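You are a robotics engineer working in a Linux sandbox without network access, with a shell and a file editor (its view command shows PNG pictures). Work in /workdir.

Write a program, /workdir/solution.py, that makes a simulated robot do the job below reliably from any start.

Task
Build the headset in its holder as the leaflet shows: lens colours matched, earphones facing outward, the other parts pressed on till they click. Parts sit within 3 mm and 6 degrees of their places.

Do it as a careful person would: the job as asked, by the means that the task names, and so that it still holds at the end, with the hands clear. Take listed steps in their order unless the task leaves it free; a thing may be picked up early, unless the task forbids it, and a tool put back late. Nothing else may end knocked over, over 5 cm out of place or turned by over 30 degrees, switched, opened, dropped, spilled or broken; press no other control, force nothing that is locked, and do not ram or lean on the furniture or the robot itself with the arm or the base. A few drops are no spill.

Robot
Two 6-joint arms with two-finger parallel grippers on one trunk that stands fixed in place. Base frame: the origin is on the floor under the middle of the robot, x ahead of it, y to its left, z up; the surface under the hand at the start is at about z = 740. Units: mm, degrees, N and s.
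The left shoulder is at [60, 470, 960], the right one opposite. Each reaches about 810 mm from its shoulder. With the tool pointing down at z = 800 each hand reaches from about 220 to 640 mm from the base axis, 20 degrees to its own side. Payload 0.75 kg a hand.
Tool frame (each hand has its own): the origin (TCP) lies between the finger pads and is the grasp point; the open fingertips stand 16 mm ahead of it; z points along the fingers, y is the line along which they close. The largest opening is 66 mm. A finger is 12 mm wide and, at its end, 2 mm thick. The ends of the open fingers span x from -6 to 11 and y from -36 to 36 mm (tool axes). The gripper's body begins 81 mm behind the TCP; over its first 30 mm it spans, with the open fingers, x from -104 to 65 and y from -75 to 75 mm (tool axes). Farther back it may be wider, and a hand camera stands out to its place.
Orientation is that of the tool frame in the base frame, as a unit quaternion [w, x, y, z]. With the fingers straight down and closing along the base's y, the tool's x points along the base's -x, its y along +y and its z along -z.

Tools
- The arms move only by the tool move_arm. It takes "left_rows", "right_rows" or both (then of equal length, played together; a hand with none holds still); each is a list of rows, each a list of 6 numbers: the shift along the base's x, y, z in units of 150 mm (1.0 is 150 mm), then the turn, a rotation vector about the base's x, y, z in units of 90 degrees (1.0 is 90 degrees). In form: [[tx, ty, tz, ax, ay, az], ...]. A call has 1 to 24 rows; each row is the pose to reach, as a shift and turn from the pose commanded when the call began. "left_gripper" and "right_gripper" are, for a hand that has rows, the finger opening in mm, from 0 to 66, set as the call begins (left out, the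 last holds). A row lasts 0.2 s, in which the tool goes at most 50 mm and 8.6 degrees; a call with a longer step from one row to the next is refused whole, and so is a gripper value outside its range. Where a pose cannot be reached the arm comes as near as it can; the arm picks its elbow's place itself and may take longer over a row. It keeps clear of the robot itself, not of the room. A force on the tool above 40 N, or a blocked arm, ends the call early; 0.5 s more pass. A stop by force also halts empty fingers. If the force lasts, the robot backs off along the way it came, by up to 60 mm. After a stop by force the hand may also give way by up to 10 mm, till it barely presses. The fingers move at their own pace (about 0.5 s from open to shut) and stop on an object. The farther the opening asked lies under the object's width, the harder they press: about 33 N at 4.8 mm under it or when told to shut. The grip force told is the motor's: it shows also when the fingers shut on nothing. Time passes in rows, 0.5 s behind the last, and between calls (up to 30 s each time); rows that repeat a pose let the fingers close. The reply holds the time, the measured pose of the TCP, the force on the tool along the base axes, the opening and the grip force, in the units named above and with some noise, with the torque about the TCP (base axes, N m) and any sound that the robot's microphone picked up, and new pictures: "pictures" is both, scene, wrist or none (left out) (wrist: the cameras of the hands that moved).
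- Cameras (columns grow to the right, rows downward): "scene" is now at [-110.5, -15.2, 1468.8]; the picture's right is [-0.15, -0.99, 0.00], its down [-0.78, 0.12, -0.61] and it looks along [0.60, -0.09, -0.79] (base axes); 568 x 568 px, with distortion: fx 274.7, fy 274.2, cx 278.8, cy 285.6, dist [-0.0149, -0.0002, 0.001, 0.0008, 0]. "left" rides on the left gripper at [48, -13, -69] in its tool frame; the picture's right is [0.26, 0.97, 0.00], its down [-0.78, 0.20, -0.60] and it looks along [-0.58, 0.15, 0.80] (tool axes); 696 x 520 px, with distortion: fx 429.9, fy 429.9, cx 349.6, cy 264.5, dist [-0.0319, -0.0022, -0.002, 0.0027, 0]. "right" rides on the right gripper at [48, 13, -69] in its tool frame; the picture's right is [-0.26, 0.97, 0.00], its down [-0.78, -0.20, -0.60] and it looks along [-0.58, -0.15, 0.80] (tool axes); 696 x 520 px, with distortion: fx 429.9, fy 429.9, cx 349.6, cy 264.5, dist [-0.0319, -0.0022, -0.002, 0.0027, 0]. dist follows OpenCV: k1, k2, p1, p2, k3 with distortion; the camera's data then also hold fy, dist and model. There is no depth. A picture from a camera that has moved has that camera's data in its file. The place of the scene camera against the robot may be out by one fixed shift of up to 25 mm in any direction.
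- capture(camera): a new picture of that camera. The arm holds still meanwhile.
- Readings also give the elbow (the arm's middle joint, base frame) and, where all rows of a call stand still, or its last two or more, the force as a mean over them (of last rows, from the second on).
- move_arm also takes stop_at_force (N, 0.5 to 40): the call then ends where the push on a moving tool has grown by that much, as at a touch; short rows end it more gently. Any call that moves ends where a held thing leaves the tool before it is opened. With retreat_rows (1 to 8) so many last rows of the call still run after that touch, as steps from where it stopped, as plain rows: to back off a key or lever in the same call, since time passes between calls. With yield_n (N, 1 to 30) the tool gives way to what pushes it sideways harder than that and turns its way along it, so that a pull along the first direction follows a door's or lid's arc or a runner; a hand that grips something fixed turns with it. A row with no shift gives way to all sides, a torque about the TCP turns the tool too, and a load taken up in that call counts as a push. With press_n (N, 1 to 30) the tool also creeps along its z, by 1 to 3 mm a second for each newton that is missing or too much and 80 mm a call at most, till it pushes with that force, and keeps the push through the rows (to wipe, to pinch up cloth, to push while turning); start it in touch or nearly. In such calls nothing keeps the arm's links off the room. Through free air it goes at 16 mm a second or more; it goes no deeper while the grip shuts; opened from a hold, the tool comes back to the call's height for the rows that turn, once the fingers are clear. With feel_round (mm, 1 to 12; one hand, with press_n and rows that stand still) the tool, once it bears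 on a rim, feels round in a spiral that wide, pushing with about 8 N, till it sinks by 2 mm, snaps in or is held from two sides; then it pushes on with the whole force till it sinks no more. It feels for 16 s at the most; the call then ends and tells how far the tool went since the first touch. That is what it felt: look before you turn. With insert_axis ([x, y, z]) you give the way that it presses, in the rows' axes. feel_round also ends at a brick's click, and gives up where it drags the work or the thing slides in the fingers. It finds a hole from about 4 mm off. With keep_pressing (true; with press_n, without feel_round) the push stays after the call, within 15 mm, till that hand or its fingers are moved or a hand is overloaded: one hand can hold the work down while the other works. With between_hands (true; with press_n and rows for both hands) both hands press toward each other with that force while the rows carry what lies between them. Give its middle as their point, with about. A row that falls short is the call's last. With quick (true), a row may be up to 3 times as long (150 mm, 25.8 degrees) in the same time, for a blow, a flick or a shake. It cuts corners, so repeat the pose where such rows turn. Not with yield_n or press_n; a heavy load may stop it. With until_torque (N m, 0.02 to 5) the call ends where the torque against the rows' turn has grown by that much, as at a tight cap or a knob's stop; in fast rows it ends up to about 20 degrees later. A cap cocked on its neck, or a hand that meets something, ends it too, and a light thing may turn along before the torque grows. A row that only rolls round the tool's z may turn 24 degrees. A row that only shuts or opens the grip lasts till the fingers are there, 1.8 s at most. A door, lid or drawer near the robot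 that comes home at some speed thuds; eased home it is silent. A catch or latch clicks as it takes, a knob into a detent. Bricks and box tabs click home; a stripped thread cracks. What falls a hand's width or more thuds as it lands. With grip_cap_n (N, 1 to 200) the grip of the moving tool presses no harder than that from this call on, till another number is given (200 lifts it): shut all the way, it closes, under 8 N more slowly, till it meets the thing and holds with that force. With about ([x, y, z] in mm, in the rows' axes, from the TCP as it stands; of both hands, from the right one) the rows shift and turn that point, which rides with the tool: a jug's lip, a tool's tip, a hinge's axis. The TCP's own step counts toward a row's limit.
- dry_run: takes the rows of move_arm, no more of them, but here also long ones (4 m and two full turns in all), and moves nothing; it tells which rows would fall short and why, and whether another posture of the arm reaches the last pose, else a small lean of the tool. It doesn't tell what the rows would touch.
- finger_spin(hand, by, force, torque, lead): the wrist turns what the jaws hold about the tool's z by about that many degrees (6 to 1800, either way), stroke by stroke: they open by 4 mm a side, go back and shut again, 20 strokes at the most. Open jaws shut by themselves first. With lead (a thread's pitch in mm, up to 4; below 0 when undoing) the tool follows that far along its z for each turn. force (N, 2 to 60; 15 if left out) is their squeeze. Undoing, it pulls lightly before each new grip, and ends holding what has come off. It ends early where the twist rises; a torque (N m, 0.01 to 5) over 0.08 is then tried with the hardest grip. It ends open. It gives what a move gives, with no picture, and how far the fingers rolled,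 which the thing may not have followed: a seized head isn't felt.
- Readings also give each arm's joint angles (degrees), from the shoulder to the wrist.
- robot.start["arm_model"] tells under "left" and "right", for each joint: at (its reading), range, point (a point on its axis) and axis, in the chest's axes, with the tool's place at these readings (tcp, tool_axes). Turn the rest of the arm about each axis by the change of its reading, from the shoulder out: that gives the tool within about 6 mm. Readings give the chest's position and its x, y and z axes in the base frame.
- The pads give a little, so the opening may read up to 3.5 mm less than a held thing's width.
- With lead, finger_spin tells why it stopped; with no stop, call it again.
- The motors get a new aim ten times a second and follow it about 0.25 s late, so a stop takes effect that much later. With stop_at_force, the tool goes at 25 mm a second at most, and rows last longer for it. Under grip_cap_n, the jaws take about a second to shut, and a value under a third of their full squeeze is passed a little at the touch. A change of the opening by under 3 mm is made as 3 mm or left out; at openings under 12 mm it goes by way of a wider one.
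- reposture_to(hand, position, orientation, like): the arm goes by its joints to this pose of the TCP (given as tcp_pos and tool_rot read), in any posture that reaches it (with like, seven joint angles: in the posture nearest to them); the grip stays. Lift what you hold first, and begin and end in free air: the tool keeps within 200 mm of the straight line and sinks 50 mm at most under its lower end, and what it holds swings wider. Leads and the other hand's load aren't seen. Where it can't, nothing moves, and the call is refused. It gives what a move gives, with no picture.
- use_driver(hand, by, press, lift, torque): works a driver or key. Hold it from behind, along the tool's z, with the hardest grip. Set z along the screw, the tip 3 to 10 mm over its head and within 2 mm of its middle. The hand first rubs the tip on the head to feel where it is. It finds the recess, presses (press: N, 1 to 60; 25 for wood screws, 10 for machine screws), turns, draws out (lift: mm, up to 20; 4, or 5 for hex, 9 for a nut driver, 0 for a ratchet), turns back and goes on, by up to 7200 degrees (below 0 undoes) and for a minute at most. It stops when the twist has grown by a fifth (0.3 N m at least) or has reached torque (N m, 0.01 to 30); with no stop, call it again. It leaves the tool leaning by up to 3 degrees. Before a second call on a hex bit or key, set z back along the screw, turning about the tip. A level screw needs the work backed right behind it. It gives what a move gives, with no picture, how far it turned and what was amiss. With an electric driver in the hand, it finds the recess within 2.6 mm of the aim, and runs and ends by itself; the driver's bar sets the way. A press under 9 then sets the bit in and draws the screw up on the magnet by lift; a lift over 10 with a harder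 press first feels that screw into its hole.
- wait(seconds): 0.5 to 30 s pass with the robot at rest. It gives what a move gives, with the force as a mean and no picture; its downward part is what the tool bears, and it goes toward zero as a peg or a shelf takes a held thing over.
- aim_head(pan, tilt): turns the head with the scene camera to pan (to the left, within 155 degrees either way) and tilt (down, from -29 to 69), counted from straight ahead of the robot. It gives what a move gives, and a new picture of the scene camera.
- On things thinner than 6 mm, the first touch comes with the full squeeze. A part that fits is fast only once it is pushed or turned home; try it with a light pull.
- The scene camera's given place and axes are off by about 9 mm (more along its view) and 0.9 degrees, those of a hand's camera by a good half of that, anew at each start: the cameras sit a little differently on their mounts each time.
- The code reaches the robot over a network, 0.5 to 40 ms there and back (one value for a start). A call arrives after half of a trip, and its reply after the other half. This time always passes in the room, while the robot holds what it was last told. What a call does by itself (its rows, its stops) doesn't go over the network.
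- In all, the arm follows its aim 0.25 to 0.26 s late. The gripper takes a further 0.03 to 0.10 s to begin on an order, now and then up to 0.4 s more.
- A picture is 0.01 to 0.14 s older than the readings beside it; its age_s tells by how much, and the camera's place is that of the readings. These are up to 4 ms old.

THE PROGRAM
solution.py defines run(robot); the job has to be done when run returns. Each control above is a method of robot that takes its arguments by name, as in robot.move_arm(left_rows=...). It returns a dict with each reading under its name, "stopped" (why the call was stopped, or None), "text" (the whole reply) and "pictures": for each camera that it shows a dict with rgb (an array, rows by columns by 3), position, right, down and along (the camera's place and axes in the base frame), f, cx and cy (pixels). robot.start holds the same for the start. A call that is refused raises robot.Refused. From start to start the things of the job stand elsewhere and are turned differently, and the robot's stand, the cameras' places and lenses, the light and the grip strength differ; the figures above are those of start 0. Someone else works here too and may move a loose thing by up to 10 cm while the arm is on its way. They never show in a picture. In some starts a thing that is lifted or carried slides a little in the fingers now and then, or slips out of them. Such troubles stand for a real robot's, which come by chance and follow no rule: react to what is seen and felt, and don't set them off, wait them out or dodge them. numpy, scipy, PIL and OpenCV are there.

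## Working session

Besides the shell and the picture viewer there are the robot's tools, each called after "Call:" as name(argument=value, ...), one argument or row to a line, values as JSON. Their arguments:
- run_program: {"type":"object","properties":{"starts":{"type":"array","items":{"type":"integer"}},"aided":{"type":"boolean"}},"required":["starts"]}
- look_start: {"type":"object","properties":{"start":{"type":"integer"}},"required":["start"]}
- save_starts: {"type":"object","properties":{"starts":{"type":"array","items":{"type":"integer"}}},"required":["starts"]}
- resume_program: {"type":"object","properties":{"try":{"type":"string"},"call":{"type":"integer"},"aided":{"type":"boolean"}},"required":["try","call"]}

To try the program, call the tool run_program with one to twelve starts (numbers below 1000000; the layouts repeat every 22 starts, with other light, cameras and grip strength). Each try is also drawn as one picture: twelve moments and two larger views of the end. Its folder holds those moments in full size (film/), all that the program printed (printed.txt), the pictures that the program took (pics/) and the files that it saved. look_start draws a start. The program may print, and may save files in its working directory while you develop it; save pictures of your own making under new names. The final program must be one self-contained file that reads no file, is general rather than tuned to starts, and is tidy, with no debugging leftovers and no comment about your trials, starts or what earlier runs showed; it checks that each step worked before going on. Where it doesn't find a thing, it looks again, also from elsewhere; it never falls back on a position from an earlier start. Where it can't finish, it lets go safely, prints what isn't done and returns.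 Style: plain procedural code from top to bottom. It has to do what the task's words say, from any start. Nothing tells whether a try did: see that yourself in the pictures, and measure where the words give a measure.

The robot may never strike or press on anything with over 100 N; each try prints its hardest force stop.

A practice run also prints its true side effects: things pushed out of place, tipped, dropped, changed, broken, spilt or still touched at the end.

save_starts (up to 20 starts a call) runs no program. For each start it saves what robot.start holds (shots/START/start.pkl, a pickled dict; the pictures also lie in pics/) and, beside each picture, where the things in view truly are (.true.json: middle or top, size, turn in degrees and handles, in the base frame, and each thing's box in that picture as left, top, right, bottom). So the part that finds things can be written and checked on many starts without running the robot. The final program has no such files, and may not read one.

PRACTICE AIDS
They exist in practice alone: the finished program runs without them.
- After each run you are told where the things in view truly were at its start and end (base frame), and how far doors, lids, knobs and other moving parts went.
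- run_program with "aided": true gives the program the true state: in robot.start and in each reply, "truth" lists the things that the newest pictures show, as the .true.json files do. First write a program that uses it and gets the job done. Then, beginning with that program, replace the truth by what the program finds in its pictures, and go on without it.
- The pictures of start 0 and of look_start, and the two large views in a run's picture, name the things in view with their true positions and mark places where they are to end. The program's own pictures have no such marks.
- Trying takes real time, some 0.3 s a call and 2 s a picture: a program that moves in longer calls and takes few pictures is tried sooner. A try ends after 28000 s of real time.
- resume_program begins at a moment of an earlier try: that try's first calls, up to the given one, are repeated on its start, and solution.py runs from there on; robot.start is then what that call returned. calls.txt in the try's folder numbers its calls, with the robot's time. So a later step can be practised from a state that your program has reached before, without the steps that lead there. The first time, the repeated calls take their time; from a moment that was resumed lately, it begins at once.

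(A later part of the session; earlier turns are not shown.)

```bash
cd /workdir; cat src/1core.py src/2models.py src/3arm.py
```

```text
import copy
import functools
import itertools

import cv2
import numpy as np
from scipy.spatial import ConvexHull, cKDTree
from scipy.spatial.transform import Rotation

# ---------------------------------------------------------------- poses


def pose(p=(0, 0, 0), rot=None):
    T = np.eye(4)
    T[:3, 3] = p
    if rot is not None:
        T[:3, :3] = rot
    return T


def turn(axis, degrees):
    """A pose that only turns about x, y or z."""
    i, j = {"x": (1, 2), "y": (2, 0), "z": (0, 1)}[axis]
    c, s = np.cos(np.radians(degrees)), np.sin(np.radians(degrees))
    T = np.eye(4)
    T[i, i], T[i, j], T[j, i], T[j, j] = c, -s, s, c
    return T


def inv(T):
    return pose(-T[:3, :3].T @ T[:3, 3], T[:3, :3].T)


def apply(T, points):
    return np.asarray(points, float) @ T[:3, :3].T + T[:3, 3]


def nudged(T, d):
    """T shifted by d[:3] (mm) and turned about its own origin by the rotation vector d[3:] (degrees)."""
    return pose(T[:3, 3] + d[:3], cv2.Rodrigues(np.radians(np.asarray(d[3:], float)))[0] @ T[:3, :3])


def between(A, B):
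    """The nudge that takes pose A to pose B."""
    return np.r_[B[:3, 3] - A[:3, 3], Rotation.from_matrix(B[:3, :3] @ A[:3, :3].T).as_rotvec(degrees=True)]


def norm(v):
    return np.linalg.norm(v, axis=-1)


# ---------------------------------------------------------------- solid models


def box(x0, x1, y0, y1, z0, z1):
    return np.array([(x, y, z) for x in (x0, x1) for y in (y0, y1) for z in (z0, z1)], float)


def slab(half_x, half_y, z0, z1, x=0.0, y=0.0):
    return box(x - half_x, x + half_x, y - half_y, y + half_y, z0, z1)


def drum(*levels, y=0.0, sides=32):
    """Points of a round solid, from (radius, z) levels."""
    a = np.arange(sides) * 2 * np.pi / sides
    return np.array([(r * np.cos(t), y + r * np.sin(t), z) for r, z in levels for t in a])


def rounded(half_x, half_y, radius, *levels):
    """Points of a slab with round corners, from (inset, z) levels."""
    return np.array([(sx * (half_x - radius + (radius - inset) * np.cos(t)), sy * (half_y - radius + (radius - inset) * np.sin(t)), z)
                     for inset, z in levels for sx in (-1, 1) for sy in (-1, 1) for t in np.radians([0, 22.5, 45, 67.5, 90])])


def hull(points):
    """Planes (outward normal, offset) and edges (two ends, two face normals) of a convex body."""
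    h = ConvexHull(points)
    normal = h.equations[:, :3]
    edges = [(*points[np.delete(h.simplices[i], k)], normal[i], normal[j])
             for i in range(len(normal)) for k, j in enumerate(h.neighbors[i]) if j > i and normal[i] @ normal[j] < 0.9999]
    _, first = np.unique(h.equations.round(3) + 0.0, axis=0, return_index=True)
    return h.equations[first], np.array(edges)


def shape(*solids):
    """A model made of (colour, points) or (colour, points, points of a hole through it) convex solids."""
    made, edges = [], []
    for colour, points, *hole in solids:
        planes, own = hull(points)
        edges.append(own)
        made.append({"colour": np.array(colour, float), "points": points, "planes": planes, "hole": None})
        if hole:
            walls, own = hull(hole[0])
            made[-1]["hole"] = walls[norm(walls[:, None] - planes).min(1) > 0.01]
            edges.append(own)
    return {"solids": made, "edges": np.concatenate(edges), "points": np.vstack([s["points"] for s in made])}


# ---------------------------------------------------------------- pictures


def prepare(picture):
    """A picture freed of distortion, in brightness and two colour-difference channels."""
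    K = np.array([[picture["f"], 0, picture["cx"]], [0, picture["fy"], picture["cy"]], [0, 0, 1]])
    height, width = picture["rgb"].shape[:2]
    maps = cv2.initUndistortRectifyMap(K, np.array(picture["dist"], float), None, K, (width, height), cv2.CV_32FC1)
    rgb = cv2.remap(picture["rgb"].astype(np.float32), *maps, cv2.INTER_LINEAR, borderMode=cv2.BORDER_REPLICATE)
    told = pose(picture["position"], Rotation.from_matrix(np.c_[picture["right"], picture["down"], picture["along"]]).as_matrix())
    return {"rgb": rgb, "ycc": cv2.GaussianBlur(rgb @ CHANNELS.T, (0, 0), 0.7), "f": K[[0, 1], [0, 1]], "c": K[:2, 2],
            "size": np.array([width, height]), "told": told}


CHANNELS = np.array([[0.33, 0.34, 0.33], [0.8, 0, -0.8], [-0.6, 1.2, -0.6]], np.float32)
WOOD = np.array([185.0, 155.0, 95.0])


def project(view, points):
    return points[..., :2] / np.maximum(points[..., 2:], 1e-3) * view["f"] + view["c"]


def rays(view, pixels):
    return np.concatenate([(pixels - view["c"]) / view["f"], np.ones(pixels.shape[:-1] + (1,))], -1)


def sample(image, pixels):
    """An image's values at rows of pixels."""
    if not pixels.size:
        return np.zeros(pixels.shape[:2] + image.shape[2:], np.float32)
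    return cv2.remap(image, pixels.astype(np.float32), None, cv2.INTER_LINEAR, borderMode=cv2.BORDER_REPLICATE)


def crossing(planes, origin, directions):
    """Depths at which rays enter and leave a convex body, and the faces there."""
    along = directions @ planes[:, :3].T
    depth = -(planes[:, :3] @ origin + planes[:, 3]) / np.where(np.abs(along) < 1e-9, 1e-9, along)
    entering, leaving = np.where(along <= -1e-9, depth, -np.inf), np.where(along > -1e-9, depth, np.inf)
    return entering.max(1), leaving.min(1), entering.argmax(1), leaving.argmin(1)


def cast(view, scene, up, pixels):
    """Depth, index in the scene and expected colour at some pixels; the scene lists (model, pose in the camera)."""
    directions = rays(view, pixels)
    depth, owner, colour = np.full(len(pixels), 1e4), np.full(len(pixels), -1), np.tile(WOOD, (len(pixels), 1))
    for index, (model, T) in enumerate(scene):
        origin, own_up = inv(T)[:3, 3], up @ T[:3, :3]
        near = covered(view, apply(T, model["points"]), pixels, np.arange(len(pixels)))
        for solid in model["solids"] if len(near) else ():
            at = covered(view, apply(T, solid["points"]), pixels, near)
            if not len(at):
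                continue
            d = directions[at] @ T[:3, :3]
            enter, leave, face, _ = crossing(solid["planes"], origin, d)
            light = 0.72 + 0.28 * (solid["planes"][face, :3] @ own_up)
            if solid["hole"] is not None:
                hole_in, hole_out, _, face = crossing(solid["hole"], origin, d)
                hollow = (hole_in <= enter) & (enter < hole_out)
                enter = np.where(hollow, hole_out, enter)
                light = np.where(hollow, 0.55 - 0.2 * (solid["hole"][face, :3] @ own_up), light)
            hit = (enter < leave) & (enter > 1) & (enter < depth[at])
            depth[at[hit]], owner[at[hit]], colour[at[hit]] = enter[hit], index, light[hit, None] * solid["colour"]
    return depth, owner, colour


def covered(view, points, pixels, among):
    """Those of the pixels that lie in the box round the picture of some points."""
    if points[:, 2].max() < 1:
        return among[:0]
    if points[:, 2].min() < 1:
        return among
    corners, p = project(view, points), pixels[among]
    low, high = corners.min(0), corners.max(0)
    return among[(p[:, 0] >= low[0]) & (p[:, 0] <= high[0]) & (p[:, 1] >= low[1]) & (p[:, 1] <= high[1])]


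def outline(view, scene, up, wanted, spacing=7.0):
    """Points on the visible edges of the wanted scene members, each with the colour steps expected across it."""
    found = []
    for index in wanted:
        model, T = scene[index]
        a, b, n1, n2 = model["edges"].transpose(1, 0, 2)
        sight = a - inv(T)[:3, 3]
        shown = ((n1 * n2).sum(1) < 0.75) | ((n1 * sight).sum(1) * (n2 * sight).sum(1) < 0)
        a, b = a[shown], b[shown]
        distance = np.maximum(np.minimum(apply(T, a)[:, 2], apply(T, b)[:, 2]), 50)
        ends = np.cumsum(norm(b - a) * view["f"][0] / distance / spacing)
        marks = np.arange(0.5, ends[-1])
        edge = np.searchsorted(ends, marks)
        starts = np.r_[0, ends[:-1]]
        points = a[edge] + (b - a)[edge] * ((marks - starts[edge]) / (ends - starts)[edge])[:, None]
        seen = apply(T, points)
        pixels = project(view, seen)
        step = project(view, seen + ((b - a) / norm(b - a)[:, None])[edge] @ T[:3, :3].T * 0.1) - pixels
        good = (seen[:, 2] > 15) & (pixels > 8).all(1) & (pixels < view["size"] - 9).all(1) & (norm(step) * seen[:, 2] > 0.03 * view["f"][0])
        normal = step[:, ::-1] * [1, -1] / (norm(step)[:, None] + 1e-9)
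        found.append(np.c_[np.full(len(points), index), points, pixels, normal, seen[:, 2]][good])
    found = np.vstack(found)
    found = found[cast(view, scene, up, found[:, 4:6])[0] > found[:, 8] - 0.7]
    across = found[:, None, 4:6] + found[:, None, 6:8] * np.arange(-4.5, 5)[:, None]
    depth, owner, colour = cast(view, scene, up, across.reshape(-1, 2))
    behind = sample(view["ycc"], found[:, None, 4:6] + found[:, None, 6:8] * np.repeat([-7, 7], 5)[:, None])
    colour = np.where(owner.reshape(-1, 10, 1) < 0, behind, colour.reshape(-1, 10, 3) @ CHANNELS.T)
    steps = np.diff(colour, axis=1)
    hidden = ((owner.reshape(-1, 10) != found[:, :1]) & (depth.reshape(-1, 10) < found[:, 8:] - 3)).any(1)
    keep = (norm(steps[:, 4]) > 7) & (norm(steps[:, 4]) > 0.3 * norm(steps).max(1)) & ~hidden
    found, steps, colour = found[keep], steps[keep], colour[keep]
    # Between two colours of like brightness, the light decides which is the darker: there brightness counts for little.
    gain = np.ones((len(found), 3))
    gain[:, 0] = np.clip(np.maximum(np.abs(np.log(colour[:, 5, 0] / colour[:, 4, 0])) / 0.8, 1.5 - norm(steps[:, 4, 1:]) / 30), 0.25, 1)
    blur = np.exp(-0.5 * ((np.arange(9)[:, None] - np.arange(9)) / 1.15) ** 2) / 2.88
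    return {"owner": found[:, 0].astype(int), "points": found[:, 1:4], "pixels": found[:, 4:6], "normal": found[:, 6:8], "gain": gain,
            "steps": np.einsum("jk,nkc->njc", blur, steps) * PROFILE[:, None] * gain[:, None]}


PROFILE = np.exp(-0.5 * (np.arange(-4, 5) / 3.0) ** 2)


def edge_matches(view, edges, reach):
    """For each outline point the three best shifts along its normal (pixels), and how alike the picture is there."""
    tangent = edges["normal"][:, ::-1] * [1, -1]
    line = edges["pixels"][:, None] + edges["normal"][:, None] * np.arange(-reach - 5.5, reach + 6)[:, None]
    colour = sum(sample(view["ycc"], line + tangent[:, None] * k) for k in (-2, 0, 2)) / 3 * edges["gain"][:, None]
    windows = np.lib.stride_tricks.sliding_window_view(np.diff(colour, axis=1), 9, axis=1) * PROFILE
    expected = np.sqrt((edges["steps"] ** 2).sum((1, 2)))[:, None]
    response = np.einsum("nsck,nkc->ns", windows, edges["steps"]) / expected
    alike = response / np.sqrt((windows ** 2).sum((2, 3)) + (0.2 * expected) ** 2 + 2)
    left, middle, right = response[:, :-2], response[:, 1:-1], response[:, 2:]
    peak = np.where((middle > left) & (middle >= right), np.maximum(alike[:, 1:-1], 0), 0)
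    shift = np.arange(-reach, reach + 1) + np.clip(0.5 * (right - left) / np.maximum(2 * middle - left - right, 1e-6), -1, 1)
    best = np.argsort(-peak, axis=1)[:, :3]
    return np.take_along_axis(shift, best, 1), np.take_along_axis(peak, best, 1)


def pull(shifts, alike, predicted, spread):
    """The shift that each point asks for, given the predicted one, and the trust in it."""
    weight = alike ** 3 * np.exp(-0.5 * ((shifts - predicted[:, None]) / spread) ** 2)
    total = weight.sum(1)
    return (weight * shifts).sum(1) / (total + 1e-9), total / (total + 0.12)


def pixel_slopes(view, T, points, normal):
    """Change of each point's place along its normal (pixels) with a nudge of its model's pose in the camera."""
    seen = apply(T, points)
    g = normal * view["f"] / seen[:, 2:]
    g = np.c_[g, -(g * seen[:, :2]).sum(1) / seen[:, 2]]
    return np.c_[g, np.radians(np.cross(seen - T[:3, 3], g))]


def best_shift(view, edges, reach, stride=2):
    """The shift of a whole outline (pixels) at which the picture is most like it, and how alike."""
    if stride not in view:
        smooth = cv2.GaussianBlur(view["ycc"], (0, 0), 0.8 * stride)[::stride, ::stride]
        slope = np.concatenate([np.gradient(smooth, axis=1), np.gradient(smooth, axis=0)], 2)
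        view[stride] = slope / np.sqrt((slope ** 2).sum(2, keepdims=True) + 6.0 ** 2)
    n = int(reach / stride)
    step = edges["steps"][:, 2:7].sum(1)
    step /= np.sqrt((step ** 2).sum(1, keepdims=True) + 12.0 ** 2)
    wanted = np.c_[step * edges["normal"][:, :1], step * edges["normal"][:, 1:]].astype(np.float32)
    corner = np.round(edges["pixels"] / stride).astype(int)
    low, high = corner.min(0), corner.max(0) + 1
    field = np.pad(view[stride], ((n, n + 1), (n, n + 1), (0, 0)))[low[1]:high[1] + 2 * n, low[0]:high[0] + 2 * n]
    score = sum(field[y:y + 2 * n + 1, x:x + 2 * n + 1] @ w for (x, y), w in zip(corner - low, wanted)) / norm(wanted).sum()
    y, x = np.unravel_index(score.argmax(), score.shape)
    return np.array([x - n, y - n], float) * stride, score[y, x]
# ---------------------------------------------------------------- the things (mm, origin under the middle)

TABLE = 740.0
WHITE, GREY, DARK, BLACK = (205, 203, 197), (112, 110, 110), (50, 48, 47), (36, 34, 33)
BLUE, ORANGE, TEAL, FINGER_BLACK = (45, 75, 135), (205, 95, 22), (55, 85, 110), (11, 11, 11)
X, Y, Z = np.eye(3)


def body_model():
    solids = [(WHITE, rounded(51, 98.1, 12, (0, 8), (0, 43.6), (0.45, 44.65), (1.5, 45.1))),
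              (DARK, rounded(45.1, 73, 6.3, (0, 44), (0, 47.6))),
              (WHITE, slab(48.6, 77.2, 45.1, 52.3), slab(46.5, 74.5, 45.1, 52.3)),
              ((80, 80, 82), slab(9.1, 13.15, 47.6, 53.3, x=-34), slab(7.5, 11.5, 47.6, 53.3, x=-34))]
    for side, colour in ((1, BLUE), (-1, ORANGE)):
        solids.append((colour, *(drum((r, 47.6), (r, 54.35), y=32 * side) + 3 * X for r in (23.9, 21.5))))
        solids.append((WHITE, slab(15.25, 6.3, 45.1, 65.1, y=87.1 * side), slab(12.5, 3.5, 45.1, 65.1, y=87.1 * side)))
    return shape(*solids)


def holder_model():
    slots = [(TEAL, slab(7.9, 16.7, 3.3, 20.9, x, -178), slab(3.5, 12.5, 3.3, 20.9, x, -178)) for x in (-80, -20)]
    return shape((TEAL, slab(62, 109, 0, 22.2), slab(51.8, 99.1, 0, 22.2)), (TEAL, slab(62.85, 109.9, 0, 7.1)),
                 (TEAL, slab(50, 22, 0, 3.3, -50, -178)), *slots)


def barrel_model(colour):
    return shape((BLACK, drum((20.9, 0), (20.9, 20))), (colour, drum((21, 7.8), (21, 17.2))),
                 (DARK, drum((18.15, 20), (18.15, 25.3))), ((32, 37, 50), drum((14.6, 24.3), (14.6, 25.4))))


def ring_model(colour):
    return shape((colour, drum((23.07, 0), (23.07, 10.1)), drum((19.3, 0), (19.3, 10.1))))


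def cushion_model(squash=np.eye(4)):
    walls = [(73.8, 5.9, 0, 40), (5.9, 45.9, -67.9, 0), (5.9, 45.9, 67.9, 0), (25.8, 5.9, -48, -40), (25.8, 5.9, 48, -40)]
    pads = [rounded(a, b, 5, (1, 24.8), (0, 27.8), (0, 32.6), (1.3, 35.5), (4.2, 36.8)) + [x, y, 0] for a, b, x, y in walls]
    return shape(*[(BLACK, apply(squash, slab(a, b, 0, 24.8, x, y))) for a, b, x, y in walls], *[((62, 61, 62), apply(squash, pad)) for pad in pads])


def band_model():
    def arc(wide, high, half, angles):
        return np.array([(wide * np.cos(t), y, 19.8 + high * np.sin(t)) for t in np.radians(angles) for y in (-half, half)])

    whole, pad = np.linspace(0, 180, 25), np.linspace(30.5, 149.5, 9)
    return shape(*[(WHITE, slab(6.3, 15.1, 0, 20.7, x), slab(3.5, 12.5, 0, 16, x)) for x in (-87.1, 87.1)],
                 (WHITE, arc(92, 46.1, 14.75, whole), arc(84.3, 39, 14.75, whole)),
                 *[((58, 56, 56), np.vstack([arc(84.3, 39, 19.2, pad[k:k + 2]), arc(76.2, 29.7, 19.2, pad[k:k + 2])])) for k in range(8)],
                 (WHITE, rounded(39, 22.5, 4, (3.9, 58), (2, 58.5), (0.5, 60), (0, 62), (0, 73.8), (0.5, 75.8), (2, 77.3), (3.9, 77.8))), (GREY, drum((4.9, 77.8), (4.9, 85.8), sides=12)))


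def finger_solids():
    wedge = np.array([(x, y, 15.4) for x in (-0.46, 9.53) for y in (-0.34, 0.93)] + [(x, y, -38.8) for x in (-19.6, 20.6) for y in (4.8, 24)])
    knuckle = [(18.8 + 9.4 * np.cos(t), -49.4 + 9.4 * np.sin(t)) for t in np.radians(np.arange(-30, 130, 15))]
    return wedge, np.array([(x, 1.13 - 0.0954 * z + y, z) for x, z in knuckle + [(-15.8, -28), (-24, -50), (-18, -70), (8.3, -70)] for y in (0, 18.65)])


BODY, HOLDER = body_model(), holder_model()
TABLE_TOP = shape((WOOD, box(-245, 450, -600, 360, -20, -3)))
LEAFLET_LEAN = turn("y", 30)
LEAFLET = shape(((215, 212, 196), apply(LEAFLET_LEAN, box(0, 4, -210, 210, 2, 306))))
NOSE = shape((GREY, slab(10.85, 6.6, 0, 11.2)), (GREY, np.vstack([slab(10.85, 6.6, 11.2, 11.3), slab(5.55, 6.15, 23.4, 23.5)])))
STRAP = shape(((170, 168, 165), rounded(2.95, 11.9, 1.4, (0, 0), (0, 126.5), (0.4, 127.5), (1.3, 127.9))), (GREY, slab(5.8, 14.85, 46, 48.85)))
EARPHONE = shape((BLACK, slab(6.15, 15.05, 0, 35.5), slab(3.6, 12.6, 0, 35.5)),
                 (BLACK, rounded(18, 16.9, 9.35, (0, 6.15), (0, 15.5), (2, 17.5))[:, ::-1] + 17.9 * Z))
DIAL = shape((GREY, drum((16.95, 0), (16.95, 11.75), (16.75, 12.5), (16.2, 13.05), (15.45, 13.25))))
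FINGER = finger_solids()
PALM = shape((FINGER_BLACK, box(-22, 28, -75, 75, -111, -72)), (FINGER_BLACK, box(28, 65, -32, 32, -111, -58)),
             (FINGER_BLACK, box(-104, -22, -23, 23, -135, -92)), (FINGER_BLACK, box(-30, 30, -30, 30, -225, -111)))
FOREARM_MODEL = shape((FINGER_BLACK, box(-30, 30, -35, 35, -300, 25)))
PAD = np.array([4.5, 0, 12.4])


def grasps(*pinches):
    """Tool poses in a part's frame, with widths and costs, from (point, closing axis, width, cost) pinches."""
    poses, rest = [], []
    for point, axis, width, cost in pinches:
        first = np.cross(axis, X if abs(axis[2]) > 0.9 else Z)
        for y in (axis, -axis):
            for angle in np.arange(0, 360, 7.5):
                poses.append(pose(point, np.c_[np.cross(y, first), y, first]) @ turn("y", angle) @ pose(-PAD))
                rest.append((width, cost))
    return np.array(poses), *np.array(rest).T


def round_grasps(width, *heights):
    return grasps(*[(z * Z, turn("z", a)[:3, 0], width, cost) for z, cost in heights for a in range(0, 180, 15)])


def part(model, goal, turns, held_by, depth, mouth, rests, press):
    """goal: its pose on the body; turns: in how many turns it fits there; depth: how far it goes in;
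    mouth: the half sizes of its joint along the body's x and y, below zero where it goes over a peg;
    rests: the ways it can lie on the table, the usual one first, each with the risk of setting it down so; press: where to push it home."""
    flat = [(turn("z", 360 * k / turns) @ held_by[0]).reshape(-1, 16) for k in range(turns)]
    return {"model": model, "goal": goal, "round": turns > 2, "twins": cKDTree(flat[0]).query(flat)[1],
            "grasps": held_by[0], "widths": held_by[1], "costs": held_by[2], "depth": depth,
            "mouth": np.array(mouth, float), "press": np.array(press, float),
            "rests": [(pose(-apply(rest, model["points"])[:, 2].min() * Z) @ rest, risk) for rest, risk in rests]}


def parts_list():
    """The parts in the leaflet's order."""
    upright, on_side, upside_down, quarter, never = np.eye(4), turn("x", 90), turn("x", 180), turn("z", 90), np.inf
    parts = {"nose guard": part(
        NOSE, pose([-34, 0, 48]) @ quarter, 2,
        grasps((13 * Z, Y, 14, 0), *[((0, y, z), X, 22, 0.5) for y in (-1.5, 1.5) for z in (8, 12)],
               *[((0, y, 12), Z, 24, 1.5) for y in (-1.5, 1.5)]),
        6, (7, 11), [(on_side, 2), (upright, 2), (turn("y", 90), never), (turn("y", 113), never)], [(0, 0, 24)])}
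    colours = (("blue", BLUE, 32), ("orange", ORANGE, -32))
    for name, colour, y in colours:
        parts[f"{name} lens barrel"] = part(barrel_model(colour), pose([3, y, 48]), 24, round_grasps(42, (15, 0)),
                                            7, (21, 21), [(upright, 2), (on_side, 8), (upside_down, never)], [(0, 0, 26)])
    for name, colour, y in colours:
        parts[f"{name} lens ring"] = part(ring_model(colour), pose([3, y, 68]), 24, round_grasps(46, (5.5, 0), (7.5, 0.2)),
                                          6, (-18.5, -18.5), [(upright, 2)], [(21, 0, 11)])
    parts["face cushion"] = part(
        cushion_model(), pose([0, 0, 48]) @ turn("z", -90), 1,
        grasps(*[((x, 40, 24), Y, 12, abs(x) / 60) for x in (-30, 0, 30)], *[((x, y, 24), X, 12, 1) for x in (-68, 68) for y in (-12, 12)],
               *[((x, -40, 24), Y, 12, 1.5) for x in (-40, 40)]),
        5, (46, 74), [(upright, 2), (upside_down, never)], [(-68, 0, 38), (68, 0, 38)])
    sides = (("left", 1), ("right", -1))
    for name, side in sides:
        parts[f"{name} strap arm"] = part(
            STRAP, pose([0, 87 * side, 48]) @ quarter, 2,
            grasps(*[(z * Z, axis, width, z / 150 + cost) for z in (70, 90, 112) for axis, width, cost in ((X, 6, 0), (Y, 24, 0.3))]),
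            18, (12, 3), [(turn("y", 92.2), 3), (turn("y", 86.3), never)], [(0, 0, 128)])
    for name, side in sides:
        parts[f"{name} earphone"] = part(
            EARPHONE, pose([0, 87 * side, 97.5]) @ turn("z", 90 * side), 1,
            grasps(((6, 0, 20), X, 24, 0), ((10, 0, 20), Y, 34, 0.3)),
            78.5, (-12, -3), [(upright, 2), (turn("y", 90), 4), (turn("y", -90), 4), (on_side, 4), (turn("x", -90), 4)], [])
    parts["head band"] = part(
        band_model(), pose([0, 0, 160]) @ quarter, 2,
        grasps(*[((0, y, 63.5), Z, 28.5, 0) for y in (-12, 12)], (66 * Z, Y, 45, 0),
               *[((x, y, 12), X, 12.6, 2) for x in (-87, 87) for y in (-3, 3)]),
        16, (-12, -90), [(turn("x", 83), 2), (upright, 2)], [(16, 0, 78)])
    parts["strap dial"] = part(DIAL, pose([0, 0, 238]), 24, round_grasps(34, (6.5, 0), (8.5, 0.2)), 8, (-5, -5), [(upright, 2)], [(0, 0, 14)])
    return parts


PARTS = parts_list()
CLICKING = [name for name, p in PARTS.items() if len(p["press"])]
SMALL = [name for name, p in PARTS.items() if np.ptp(p["model"]["points"], axis=0).max() < 40]
MODELS = {"body": BODY, "holder": HOLDER, "leaflet": LEAFLET, **{name: p["model"] for name, p in PARTS.items()}}
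# ---------------------------------------------------------------- the arms

HANDS = ("left", "right")
SHOULDER = {"left": np.array([60, 470, 960.0]), "right": np.array([60, -470, 960.0])}
MIRROR = {"left": np.array([-1, 1, 1, -1, 1, -1]), "right": np.ones(6)}
UPPER_ARM, FOREARM, HAND_LENGTH, ELBOW_BEND = 305.94, 300.0, 199.7, 11.31


def links(hand, q):
    """The frames of the six joints and of the tool, counted from the shoulder."""
    q = q * MIRROR[hand]
    steps = [turn("z", q[0]), turn("y", q[1] + ELBOW_BEND), pose(UPPER_ARM * Z) @ turn("y", q[2] - ELBOW_BEND),
             pose(FOREARM * Z) @ turn("z", q[3]), turn("y", q[4]), turn("z", q[5]), pose(HAND_LENGTH * Z)]
    return np.array(list(itertools.accumulate(steps, np.matmul)))


def read_pose(hand, q):
    """The pose that the robot tells for these joint angles."""
    return pose(SHOULDER[hand]) @ links(hand, q)[6]


def joint_slopes(hand, q, point=None):
    """The nudge of the tool, or of a point that rides with it, for one degree at each joint."""
    frames = links(hand, q)
    axes = frames[range(6), :3, [2, 1, 1, 2, 1, 2]] * MIRROR[hand][:, None]
    lever = (frames[6, :3, 3] if point is None else point) - frames[:6, :3, 3]
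    return np.c_[np.radians(np.cross(axes, lever)), axes].T


def angles_for(hand, T):
    """Joint angles for one or many tool poses counted from the shoulder; out of reach, the elbow is straight."""
    wrist = T[..., :3, 3] - HAND_LENGTH * T[..., :3, 2]
    d = np.clip(norm(wrist), 50, UPPER_ARM + FOREARM - 0.1)
    swing, slope = np.arctan2(wrist[..., 1], wrist[..., 0]), np.arctan2(norm(wrist[..., :2]), wrist[..., 2])
    upper = slope - np.arccos((UPPER_ARM ** 2 + d ** 2 - FOREARM ** 2) / (2 * UPPER_ARM * d))
    fore = slope + np.arccos((FOREARM ** 2 + d ** 2 - UPPER_ARM ** 2) / (2 * FOREARM * d))
    c, s, cf, sf = np.cos(swing), np.sin(swing), np.cos(fore), np.sin(fore)
    W = np.stack([c * cf, s * cf, -sf, -s, c, 0 * c, c * sf, s * sf, cf], -1).reshape(c.shape + (3, 3)) @ T[..., :3, :3]
    q = np.stack([swing, upper, fore - upper, np.arctan2(W[..., 1, 2], W[..., 0, 2]), np.arccos(np.clip(W[..., 2, 2], -1, 1)),
                  np.arctan2(W[..., 2, 1], -W[..., 2, 0])], -1)
    return (np.degrees(q) + [0, -ELBOW_BEND, ELBOW_BEND, 0, 0, 0]) * MIRROR[hand]


def sag(hand, q):
    """Degrees by which the arm's own weight pulls each joint off its command."""
    frames = links(hand, q)
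    weights = [(2, 7.85, 0.7 * frames[2, :3, 3]), (3, 7.36, apply(frames[2], 0.55 * FOREARM * Z)),
               (5, 1.18, apply(frames[5], 45 * Z)), (6, 7.06, apply(frames[5], [-8, 0, 95]))]
    torque = sum(-np.degrees(joint_slopes(hand, q, point)[2]) * newtons / 1000 * (np.arange(6) < carried_by)
                 for carried_by, newtons, point in weights)
    return torque * [0, 0.135, 0.135, 0.9, 0.5, 0]


def told_pose(reply, hand):
    return pose(reply[f"{hand}_tcp_pos"], Rotation.from_quat(np.roll(reply[f"{hand}_tool_rot"], -1)).as_matrix())


def told_angles(reply, hand):
    """The joint angles, sharpened with the more finely told pose of the tool."""
    q = np.delete(reply[f"{hand}_joint angles"], 2)
    scale = np.array([0.08] * 3 + [0.04] * 3)
    slopes = np.vstack([joint_slopes(hand, q) / scale[:, None], np.eye(6) / 0.04])
    return q + np.linalg.lstsq(slopes, np.r_[between(read_pose(hand, q), told_pose(reply, hand)) / scale, np.zeros(6)], rcond=None)[0]
```

```bash
cd /workdir; cat src/4belief.py src/5find.py
```

```text
# ---------------------------------------------------------------- what is believed: one Kalman filter over all poses

FRAMES = [hand + kind for hand in HANDS for kind in (" base", "", " camera")] + ["scene camera", *MODELS]
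SLOT = {name: slice(6 * i, 6 * i + 6) for i, name in enumerate(FRAMES + [hand + " joints" for hand in HANDS])}
STATES = 6 * len(SLOT)
DRIFT = np.array([0.5] * 3 + [0.1] * 3)
BELIEF = {}
ARM = {}


def believe(name, parent, T, spread):
    """Starts a frame anew: its pose in its parent, and the doubt about it (mm and degrees)."""
    BELIEF["parent"][name], BELIEF["pose"][name] = parent, T
    BELIEF["cov"][SLOT[name]] = BELIEF["cov"][:, SLOT[name]] = 0
    doubt(name, spread)


def doubt(name, spread, pivot=None):
    """Adds doubt about a frame: shifts along its parent's axes, and turns about its origin or a pivot."""
    slopes = np.diag(np.array(spread, float))
    if pivot is not None:
        slopes = carried(slopes, pose(pivot), BELIEF["pose"][name])
    BELIEF["cov"][SLOT[name], SLOT[name]] += slopes @ slopes.T


def forget(name):
    BELIEF["parent"].pop(name, None)


def known():
    return [name for name in MODELS if name in BELIEF["parent"]]


def carried(slopes, source, target):
    """Slopes of a frame's nudge, turned into those of another frame that rides with it."""
    return np.vstack([slopes[:3] + np.radians(np.cross(slopes[3:].T, target[:3, 3] - source[:3, 3])).T, slopes[3:]])


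def turned(T, slopes):
    return np.vstack([T[:3, :3] @ slopes[:3], T[:3, :3] @ slopes[3:]])


def frame(name):
    """A frame's pose in the room, and the slopes of its nudge with the filter's states."""
    if name is None:
        return np.eye(4), np.zeros((6, STATES))
    above, slopes = frame(BELIEF["parent"][name])
    if name in HANDS:
        q, base = ARM[name]["q"] + BELIEF["joints"][name], above
        above = base @ links(name, q)[6]
        slopes = carried(slopes, base, above)
        slopes[:, SLOT[name + " joints"]] = turned(base, joint_slopes(name, q))
    T = above @ BELIEF["pose"][name]
    slopes = carried(slopes, above, T)
    slopes[:, SLOT[name]] = turned(above, np.eye(6))
    return T, slopes


def where(name):
    return frame(name)[0]


def relative(name, other):
    """The pose of one frame in another, and its slopes."""
    (T, slopes), (O, others) = frame(name), frame(other)
    return inv(O) @ T, turned(inv(O), slopes - carried(others, O, T))


def attach(name, parent, spread):
    """Lets a thing ride with another frame from now on."""
    change = np.eye(STATES)
    BELIEF["pose"][name], change[SLOT[name]] = relative(name, parent)
    BELIEF["parent"][name], BELIEF["cov"] = parent, change @ BELIEF["cov"] @ change.T
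    doubt(name, spread)


def moved_by(hand, travel):
    """What the arm's model leaves unexplained changes slowly along the hand's way."""
    kept, slot = np.exp(-travel / 300), SLOT[hand]
    BELIEF["pose"][hand] = nudged(np.eye(4), kept * between(np.eye(4), BELIEF["pose"][hand]))
    BELIEF["cov"][slot] *= kept
    BELIEF["cov"][:, slot] *= kept
    doubt(hand, DRIFT * np.sqrt(1.02 - kept ** 2))


def shift_belief(start, step):
    BELIEF["pose"] = {name: nudged(T, step[SLOT[name]]) for name, T in start["pose"].items()}
    BELIEF["joints"] = {hand: q + step[SLOT[hand + " joints"]] for hand, q in start["joints"].items()}


def weigh(cov, slopes, weight, misses):
    """The filter's step and new covariance after some measurements."""
    cov = np.linalg.solve(np.eye(STATES) + cov @ (slopes.T * weight) @ slopes, cov)
    return cov @ (slopes.T @ (weight * misses)), (cov + cov.T) / 2


def constrain(name, other, wanted, spread):
    """Takes in that a frame has a certain pose in another, within some spread."""
    T, slopes = relative(name, other)
    step, BELIEF["cov"] = weigh(BELIEF["cov"], slopes, 1 / np.square(spread, dtype=float), between(T, wanted))
    shift_belief(BELIEF, step)


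def begin_belief(start):
    BELIEF.update(parent={}, pose={}, joints={}, cov=np.zeros((STATES, STATES)))
    for hand in HANDS:
        q = told_angles(start, hand)
        ARM[hand] = {"q": q, "width": start[f"{hand}_gripper_width"], "aim": read_pose(hand, q - sag(hand, q)), "bias": np.zeros(6)}
        BELIEF["joints"][hand] = np.zeros(6)
        doubt(hand + " joints", [1, 1, 1, 2, 2, 2])
        believe(hand + " base", None, pose(SHOULDER[hand]), [4, 4, 4, 0.3, 0.3, 0.3])
        believe(hand, hand + " base", np.eye(4), DRIFT)
        believe(hand + " camera", hand, inv(told_pose(start, hand)) @ prepare(start["pictures"][hand])["told"], [5, 5, 5, 0.5, 0.5, 0.5])


def tool_at(hand, q):
    """Where the tool truly is when the joints read so."""
    return BELIEF["pose"][hand + " base"] @ links(hand, q + BELIEF["joints"][hand])[6] @ BELIEF["pose"][hand]


def reading_for(hand, T):
    """What the joints read when the tool truly has this pose."""
    return angles_for(hand, inv(BELIEF["pose"][hand + " base"]) @ T @ inv(BELIEF["pose"][hand])) - BELIEF["joints"][hand]


# ---------------------------------------------------------------- measuring in pictures


@functools.lru_cache(maxsize=64)
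def fingers_model(width):
    return shape(*[(FINGER_BLACK, points * [1, side, 1] + side * width / 2 * Y) for side in (1, -1) for points in FINGER])


def arm_solids(hand):
    """The fingers, the palm and the forearm, each with its pose."""
    forearm = where(hand + " base") @ links(hand, ARM[hand]["q"] + BELIEF["joints"][hand])[3]
    return [(fingers_model(round(ARM[hand]["width"], 1)), where(hand)), (PALM, where(hand)), (FOREARM_MODEL, forearm)]


def scene_of(camera):
    """Names of all that may show in a camera's picture, and their models with poses in the camera."""
    to_camera = inv(where(camera))
    members = [("table", TABLE_TOP, pose(where("body")[:3, 3] if known() else 0))] + [(name, MODELS[name], where(name)) for name in known()]
    for hand in HANDS:
        members += [(hand, *solid) for solid in arm_solids(hand)[:1 if camera == hand + " camera" else 3]]
    return [m[0] for m in members], [(model, to_camera @ T) for _, model, T in members], to_camera[:3, 2]


def outline_slopes(view, camera, names):
    """The outline points of the named things, and the slopes of their places with the filter's states."""
    members, scene, up = scene_of(camera)
    edges = outline(view, scene, up, [members.index(name) for name in names])
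    slopes, owned = np.zeros((len(edges["owner"]), STATES)), {}
    for name in names:
        owned[name] = own = edges["owner"] == members.index(name)
        T, moves = relative(name, camera)
        slopes[own] = pixel_slopes(view, T, edges["points"][own], edges["normal"][own]) @ moves
    return edges, slopes, owned


def unsure(slopes, cov):
    """How many pixels an outline may be off."""
    return np.sqrt(((slopes @ cov) * slopes).sum() / max(len(slopes), 1))


def best_draw(view, edges, slopes, cov):
    """The shifts of an outline's points for the best of many poses drawn from the belief."""
    spread = unsure(slopes, cov)
    shifts, alike = edge_matches(view, edges, int(min(3.5 * spread, 80)))
    values, vectors = np.linalg.eigh(slopes @ cov @ slopes.T)
    draws = np.random.default_rng(0).normal(size=(3000, 6))
    predicted = 1.2 * draws * np.sqrt(np.abs(values[-6:])) @ vectors[:, -6:].T
    score = (alike ** 3 * np.exp(-0.5 * ((shifts - predicted[..., None]) / (1 + spread / 6)) ** 2)).max(2).mean(1)
    return predicted[np.argmax(score - 0.002 * (draws ** 2).sum(1))]


def without_swell(rows, weight, edges, owned):
    """Measurements of outlines, less what it would explain if a small part were drawn a little too wide or narrow all round."""
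    for own in (own for name, own in owned.items() if own.any() and name in SMALL):
        outward = np.sign(((edges["pixels"][own] - edges["pixels"][own].mean(0)) * edges["normal"][own]).sum(1))
        total = weight[own].sum() + 1e-9
        rows[own] -= (1 - (1 + 0.7 ** 2 * total) ** -0.5) * np.outer(outward, outward * weight[own] @ rows[own] / total)
    return rows


def fit_picture(view, camera, names):
    """Pulls the belief onto the edges in a picture; tells for each thing in view which share of its outline fits."""
    start, step, rough = dict(BELIEF), np.zeros(STATES), BELIEF["cov"]
    edges, slopes, owned = outline_slopes(view, camera, names)
    names = sorted((name for name in names if owned[name].sum() >= 12), key=lambda name: -owned[name].sum())
    if not names:
        return {}
    for name, sliding in itertools.product(names, (True, False)):
        own = owned[name]
        spread, mine = unsure(slopes[own], rough), {key: value[own] for key, value in edges.items()}
        if spread < 4 or own.sum() < 12 or sliding and name in HANDS:
            continue
        if sliding:
            asked = mine["normal"] @ best_shift(view, mine, min(4 * spread, 90), 2 + (spread > 12))[0]
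        else:
            asked = best_draw(view, mine, slopes[own], rough)
        change, rough = weigh(rough, slopes[own], np.full(own.sum(), (0.15 if sliding else 0.4) / own.sum()), asked)
        step += change
        shift_belief(start, step)
        edges, slopes, owned = outline_slopes(view, camera, names)
    widest = max(unsure(slopes[own], rough) for own in owned.values())
    for reach in (20, 12, 6, 3)[int(widest < 3) + int(widest < 1):]:
        if len(slopes) < 12:
            return dict.fromkeys(names, 0.0)
        shifts, alike = edge_matches(view, edges, reach)
        drawn = slopes @ step
        share = sum(own / (1 + own.sum() / 60) for own in owned.values())
        for spread in np.maximum(reach / np.array([2, 3, 4]), 1):
            asked, trust = pull(shifts, alike, slopes @ step - drawn, spread)
            weight = trust * share / (0.3 + 0.4 * spread) ** 2
            rows = without_swell(np.c_[slopes, asked + drawn], weight, edges, owned)
            step, BELIEF["cov"] = weigh(start["cov"], rows[:, :-1], weight, rows[:, -1])
        shift_belief(start, step)
        if reach > 3:
            edges, slopes, owned = outline_slopes(view, camera, names)
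    return {name: float(trust[own].sum() / max(own.sum(), 12)) for name, own in owned.items()}


def observe(view, camera, names):
    """Takes in a picture, leaving out the things that don't fit it; tells how well each thing in view fits."""
    before, failed = copy.deepcopy(BELIEF), {}
    while True:
        fits = fit_picture(view, camera, [name for name in names if name not in failed]) if len(failed) < len(names) else {}
        bad = {name: fit for name, fit in fits.items() if fit < min(FITS, min(fits.values()) + 0.1)}
        if not bad:
            return {**fits, **failed}
        failed.update(bad)
        BELIEF.update(copy.deepcopy(before))


FITS = 0.42
# ---------------------------------------------------------------- finding things on the table

REGION = (200.0, 860.0, -620.0, 520.0)


def colour_features(rgb):
    """How dark, light, blue and orange some colours are; all four are zero for the wood of the table."""
    total = rgb.sum(-1) + 20
    warm, red = (rgb[..., 0] - rgb[..., 2]) / total, (rgb[..., 0] - rgb[..., 1]) / total
    blue, orange = np.clip((-warm - 0.05) / 0.1, 0, 1), np.clip((red - 0.14) / 0.08, 0, 1)
    plain = np.clip(np.maximum((0.12 - warm) / 0.06, (200 - total) / 60), 0, 1) * (1 - blue) * (1 - orange)
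    shade = np.pi / 2 * np.clip(np.log(total / 130) / np.log(480 / 130), 0, 1)
    return np.stack([plain * np.cos(shade), plain * np.sin(shade), blue, orange], -1).astype(np.float32)


def survey_picture(view, camera):
    """Adds to a view its colour features, with the light taken out by the table's colour, and what is already explained."""
    rgb = cv2.GaussianBlur(view["rgb"], (0, 0), 0.6)
    total = rgb.sum(-1) + 20
    wood = rgb[((rgb[..., 0] - rgb[..., 2]) / total > 0.07) & ((rgb[..., 0] - rgb[..., 1]) / total < 0.11) & (total > 170)]
    view["features"] = colour_features(rgb * WOOD / (np.median(wood, axis=0) if len(wood) > 2000 else WOOD))
    _, scene, up = scene_of(camera)
    grid = np.stack(np.meshgrid(*(np.arange(0, n, 4.0) for n in view["size"])), -1)
    taken = (cast(view, scene[1:], up, grid.reshape(-1, 2))[1] >= 0).reshape(grid.shape[:2]).astype(np.uint8)
    view["free"] = 1.0 - cv2.dilate(cv2.resize(taken, tuple(view["size"]), interpolation=cv2.INTER_NEAREST), np.ones((7, 7))).astype(np.float32)
    view["features"] *= view["free"][..., None]
    view["small"] = {}


def from_above(view, C, image, height, cell):
    """An image laid out on a level plane over the region of the work, and the places of its cells."""
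    x, y = np.meshgrid(np.arange(*REGION[:2], cell), np.arange(*REGION[2:], cell), indexing="ij")
    places = np.stack([x, y, np.full(x.shape, height)], -1)
    pixels = project(view, apply(inv(C), places)).astype(np.float32)
    return cv2.remap(image, np.clip(pixels, -9, 9999), None, cv2.INTER_LINEAR), places


def likely_places(view, C, model, height):
    """The few places where the picture shows a patch of about the model's size and colour."""
    radius = np.sort(np.ptp(model["points"], axis=0))[1:].mean() / 2
    look = sum(colour_features(0.85 * s["colour"]) * np.sort(np.ptp(s["points"], axis=0))[1:].prod() for s in model["solids"])
    image, places = from_above(view, C, view["features"] @ (look / norm(look)).astype(np.float32), height, max(2.0, radius / 10))
    sigma = 0.7 * min(radius / 2, 10)
    patch = cv2.GaussianBlur(image, (0, 0), sigma) - 0.8 * cv2.GaussianBlur(image, (0, 0), 2 * sigma)
    peaks = (patch == cv2.dilate(patch, np.ones((9, 9)))) & (patch > 0.06)
    return places[peaks][np.argsort(-patch[peaks])[:8]]


def overlap(view, C, model, T, reach):
    """Slides a model's silhouette about in the picture; gives its best likeness (0 to 1) and its pose there."""
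    in_camera = inv(C) @ T
    corners = project(view, apply(in_camera, model["points"]))
    stride = max(1, int(np.ptp(corners, axis=0).max() / 30))
    low, high = (corners.min(0) / stride).astype(int) - 4, (corners.max(0) / stride).astype(int) + 5
    if (high < 0).any() or (low * stride > view["size"]).any() or stride > 30:
        return 0.0, T
    grid = (np.stack(np.meshgrid(np.arange(low[0], high[0]), np.arange(low[1], high[1])), -1) + 0.5) * stride - 0.5
    _, owner, colour = cast(view, [(model, in_camera)], C[2, :3], grid.reshape(-1, 2))
    drawn = cv2.GaussianBlur(colour_features(colour).reshape(*grid.shape[:2], 4), (0, 0), 0.6)
    window = cv2.dilate((owner >= 0).reshape(grid.shape[:2]).astype(np.float32), np.ones((7, 7)))
    if stride not in view["small"]:
        small = cv2.blur(view["features"], (stride, stride))[stride // 2::stride, stride // 2::stride]
        view["small"][stride] = np.pad(small, ((80, 80), (80, 80), (0, 0)))
    n = int(np.clip(reach * view["f"][0] / in_camera[2, 3] / stride, 2, 30))
    field = view["small"][stride][low[1] - n + 80:high[1] + n + 80, low[0] - n + 80:high[0] + n + 80]
    score = 2 * cv2.matchTemplate(field, drawn, cv2.TM_CCORR) / (cv2.matchTemplate((field ** 2).sum(2), window, cv2.TM_CCORR) + (drawn ** 2).sum() + 1)
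    y, x = np.unravel_index(score.argmax(), score.shape)
    centre = apply(T, model["points"]).mean(0)
    ray = C[:3, :3] @ rays(view, project(view, apply(inv(C), centre)) + np.array([x - n, y - n]) * stride)
    return float(score[y, x]), pose(C[:3, 3] + ray * (centre[2] - C[2, 3]) / ray[2] - centre) @ T


def guesses(view, camera, name, ways_up, places=None):
    """Poses in which a thing may lie on the table in this picture, the likeliest first."""
    C, model, found = where(camera), MODELS[name], []
    for rest in ways_up:
        points = apply(rest, model["points"])
        centre, size = (points.min(0) + points.max(0)) / 2, np.ptp(points, axis=0).max()
        plain = name in PARTS and PARTS[name]["round"] and abs(rest[2, 2]) > 0.99
        for place in likely_places(view, C, model, TABLE + centre[2]) if places is None else places:
            tried = [overlap(view, C, model, pose([*place[:2], TABLE]) @ turn("z", yaw) @ pose(-centre * [1, 1, 0]) @ rest, 0.45 * size)
                     for yaw in ([0] if plain else range(0, 360, 15))]
            for k, (score, T) in enumerate(tried):
                if score > 0.3 and score >= max(tried[k - 1][0], tried[(k + 1) % len(tried)][0]):
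                    found.append(max((overlap(view, C, model, nudged(T, np.r_[0, 0, 0, 0, 0, yaw]), 0.15 * size)
                                      for yaw in ([0] if plain else (-5, 0, 5))), key=lambda guess: guess[0]))
    return sorted(found, key=lambda guess: -guess[0])


def rests(name):
    return [rest for rest, _ in PARTS[name]["rests"]]


def middle(name, T):
    points = MODELS[name]["points"]
    return apply(T, (points.min(0) + points.max(0)) / 2)


def lay(name, camera, T):
    """Believes that a thing lies on the table, about where a camera shows it."""
    believe(name, camera, inv(where(camera)) @ T, [0] * 6)
    attach(name, None, [4, 4, 0, 0, 0, 0 if name in PARTS and PARTS[name]["round"] and abs(T[2, 2]) > 0.99 else 5])
    doubt(name, [0, 0, 4, 1, 1, 0])
    constrain(name, None, T, [1e3, 1e3, 0.2, 0.3, 0.3, 1e3])


def colour_shows(view, camera, name):
    """Whether the picture has blue or orange where a lens part should have it."""
    T = relative(name, camera)[0]
    corners = project(view, apply(T, MODELS[name]["points"]))
    pixels = np.stack(np.meshgrid(*np.linspace(corners.min(0), corners.max(0), 50).T), -1).reshape(-1, 2)
    colour = cast(view, [(MODELS[name], T)], where(camera)[2, :3], pixels)[2]
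    drawn = colour_features(colour)[:, 2:] * (colour.max(1, keepdims=True) > 60)
    return (drawn * sample(view["features"], pixels[None])[0, :, 2:]).sum() > 0.25 * drawn.sum() + 15


def identify(view, camera, name, candidates):
    """Tries the best guesses against the picture's edges; gives the best one's score and pose."""
    before, best = copy.deepcopy(BELIEF), (0.0, None)
    for score, T in candidates[:5]:
        if score > max(0.4, candidates[0][0] - 0.12):
            lay(name, camera, T)
            fit = fit_picture(view, camera, [name]).get(name, 0.0)
            if fit > FITS and ("lens" not in name or colour_shows(view, camera, name)):
                score = overlap(view, where(camera), MODELS[name], where(name), 0)[0] * np.sqrt(fit)
                best = max(best, (score, where(name)), key=lambda entry: entry[0])
            BELIEF.update(copy.deepcopy(before))
    return best


def spot_parts(view, camera, names, enough, any_way_up=False):
    """Adds to the belief those of the named parts that a picture shows clearly enough; small ones have to show more clearly."""
    survey_picture(view, camera)
    found = [(*identify(view, camera, name, guesses(view, camera, name, rests(name)[:None if any_way_up else 1])), name)
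             for name in names if name not in known()]
    taken = []
    for score, T, name in sorted(found, key=lambda entry: -entry[0]):
        if score > enough + 0.16 * (name in SMALL) and all(norm(middle(name, T) - place) > 25 for place in taken):
            lay(name, camera, T)
            fit_picture(view, camera, [name])
            taken.append(middle(name, T))


def find_leaflet(view, camera):
    """The leaflet leans somewhere behind the body: a light sheet with bare table before and beside its foot."""
    along, up = np.linspace(-200, 200, 15), np.array([8, 25, 45, 70])
    inside = [(0, y, 8) for y in along] + [(0, y, z) for y in (-203, 203) for z in up]
    outside = [(0, y, -10) for y in along] + [(0, y, z) for y in (-220, 220) for z in up]
    marks = apply(LEAFLET_LEAN, inside + outside)
    light = np.where(view["free"] > 0, view["features"][..., 1], 0.5).astype(np.float32)
    feet = np.stack(np.meshgrid(np.arange(70, 380, 5), np.arange(-260, 260, 8), [0]), -1).reshape(-1, 1, 3)
    best = (0.0, None)
    for yaw in range(-30, 31, 2):
        seen = sample(light, project(view, apply(relative("body", camera)[0], feet + apply(turn("z", yaw), marks))))
        score = seen[:, :len(inside)].mean(1) - seen[:, len(inside):].mean(1)
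        best = max(best, (score.max(), pose(feet[score.argmax(), 0]) @ turn("z", yaw)), key=lambda entry: entry[0])
    if best[0] > 0.25:
        believe("leaflet", "body", best[1], [0] * 6)
```

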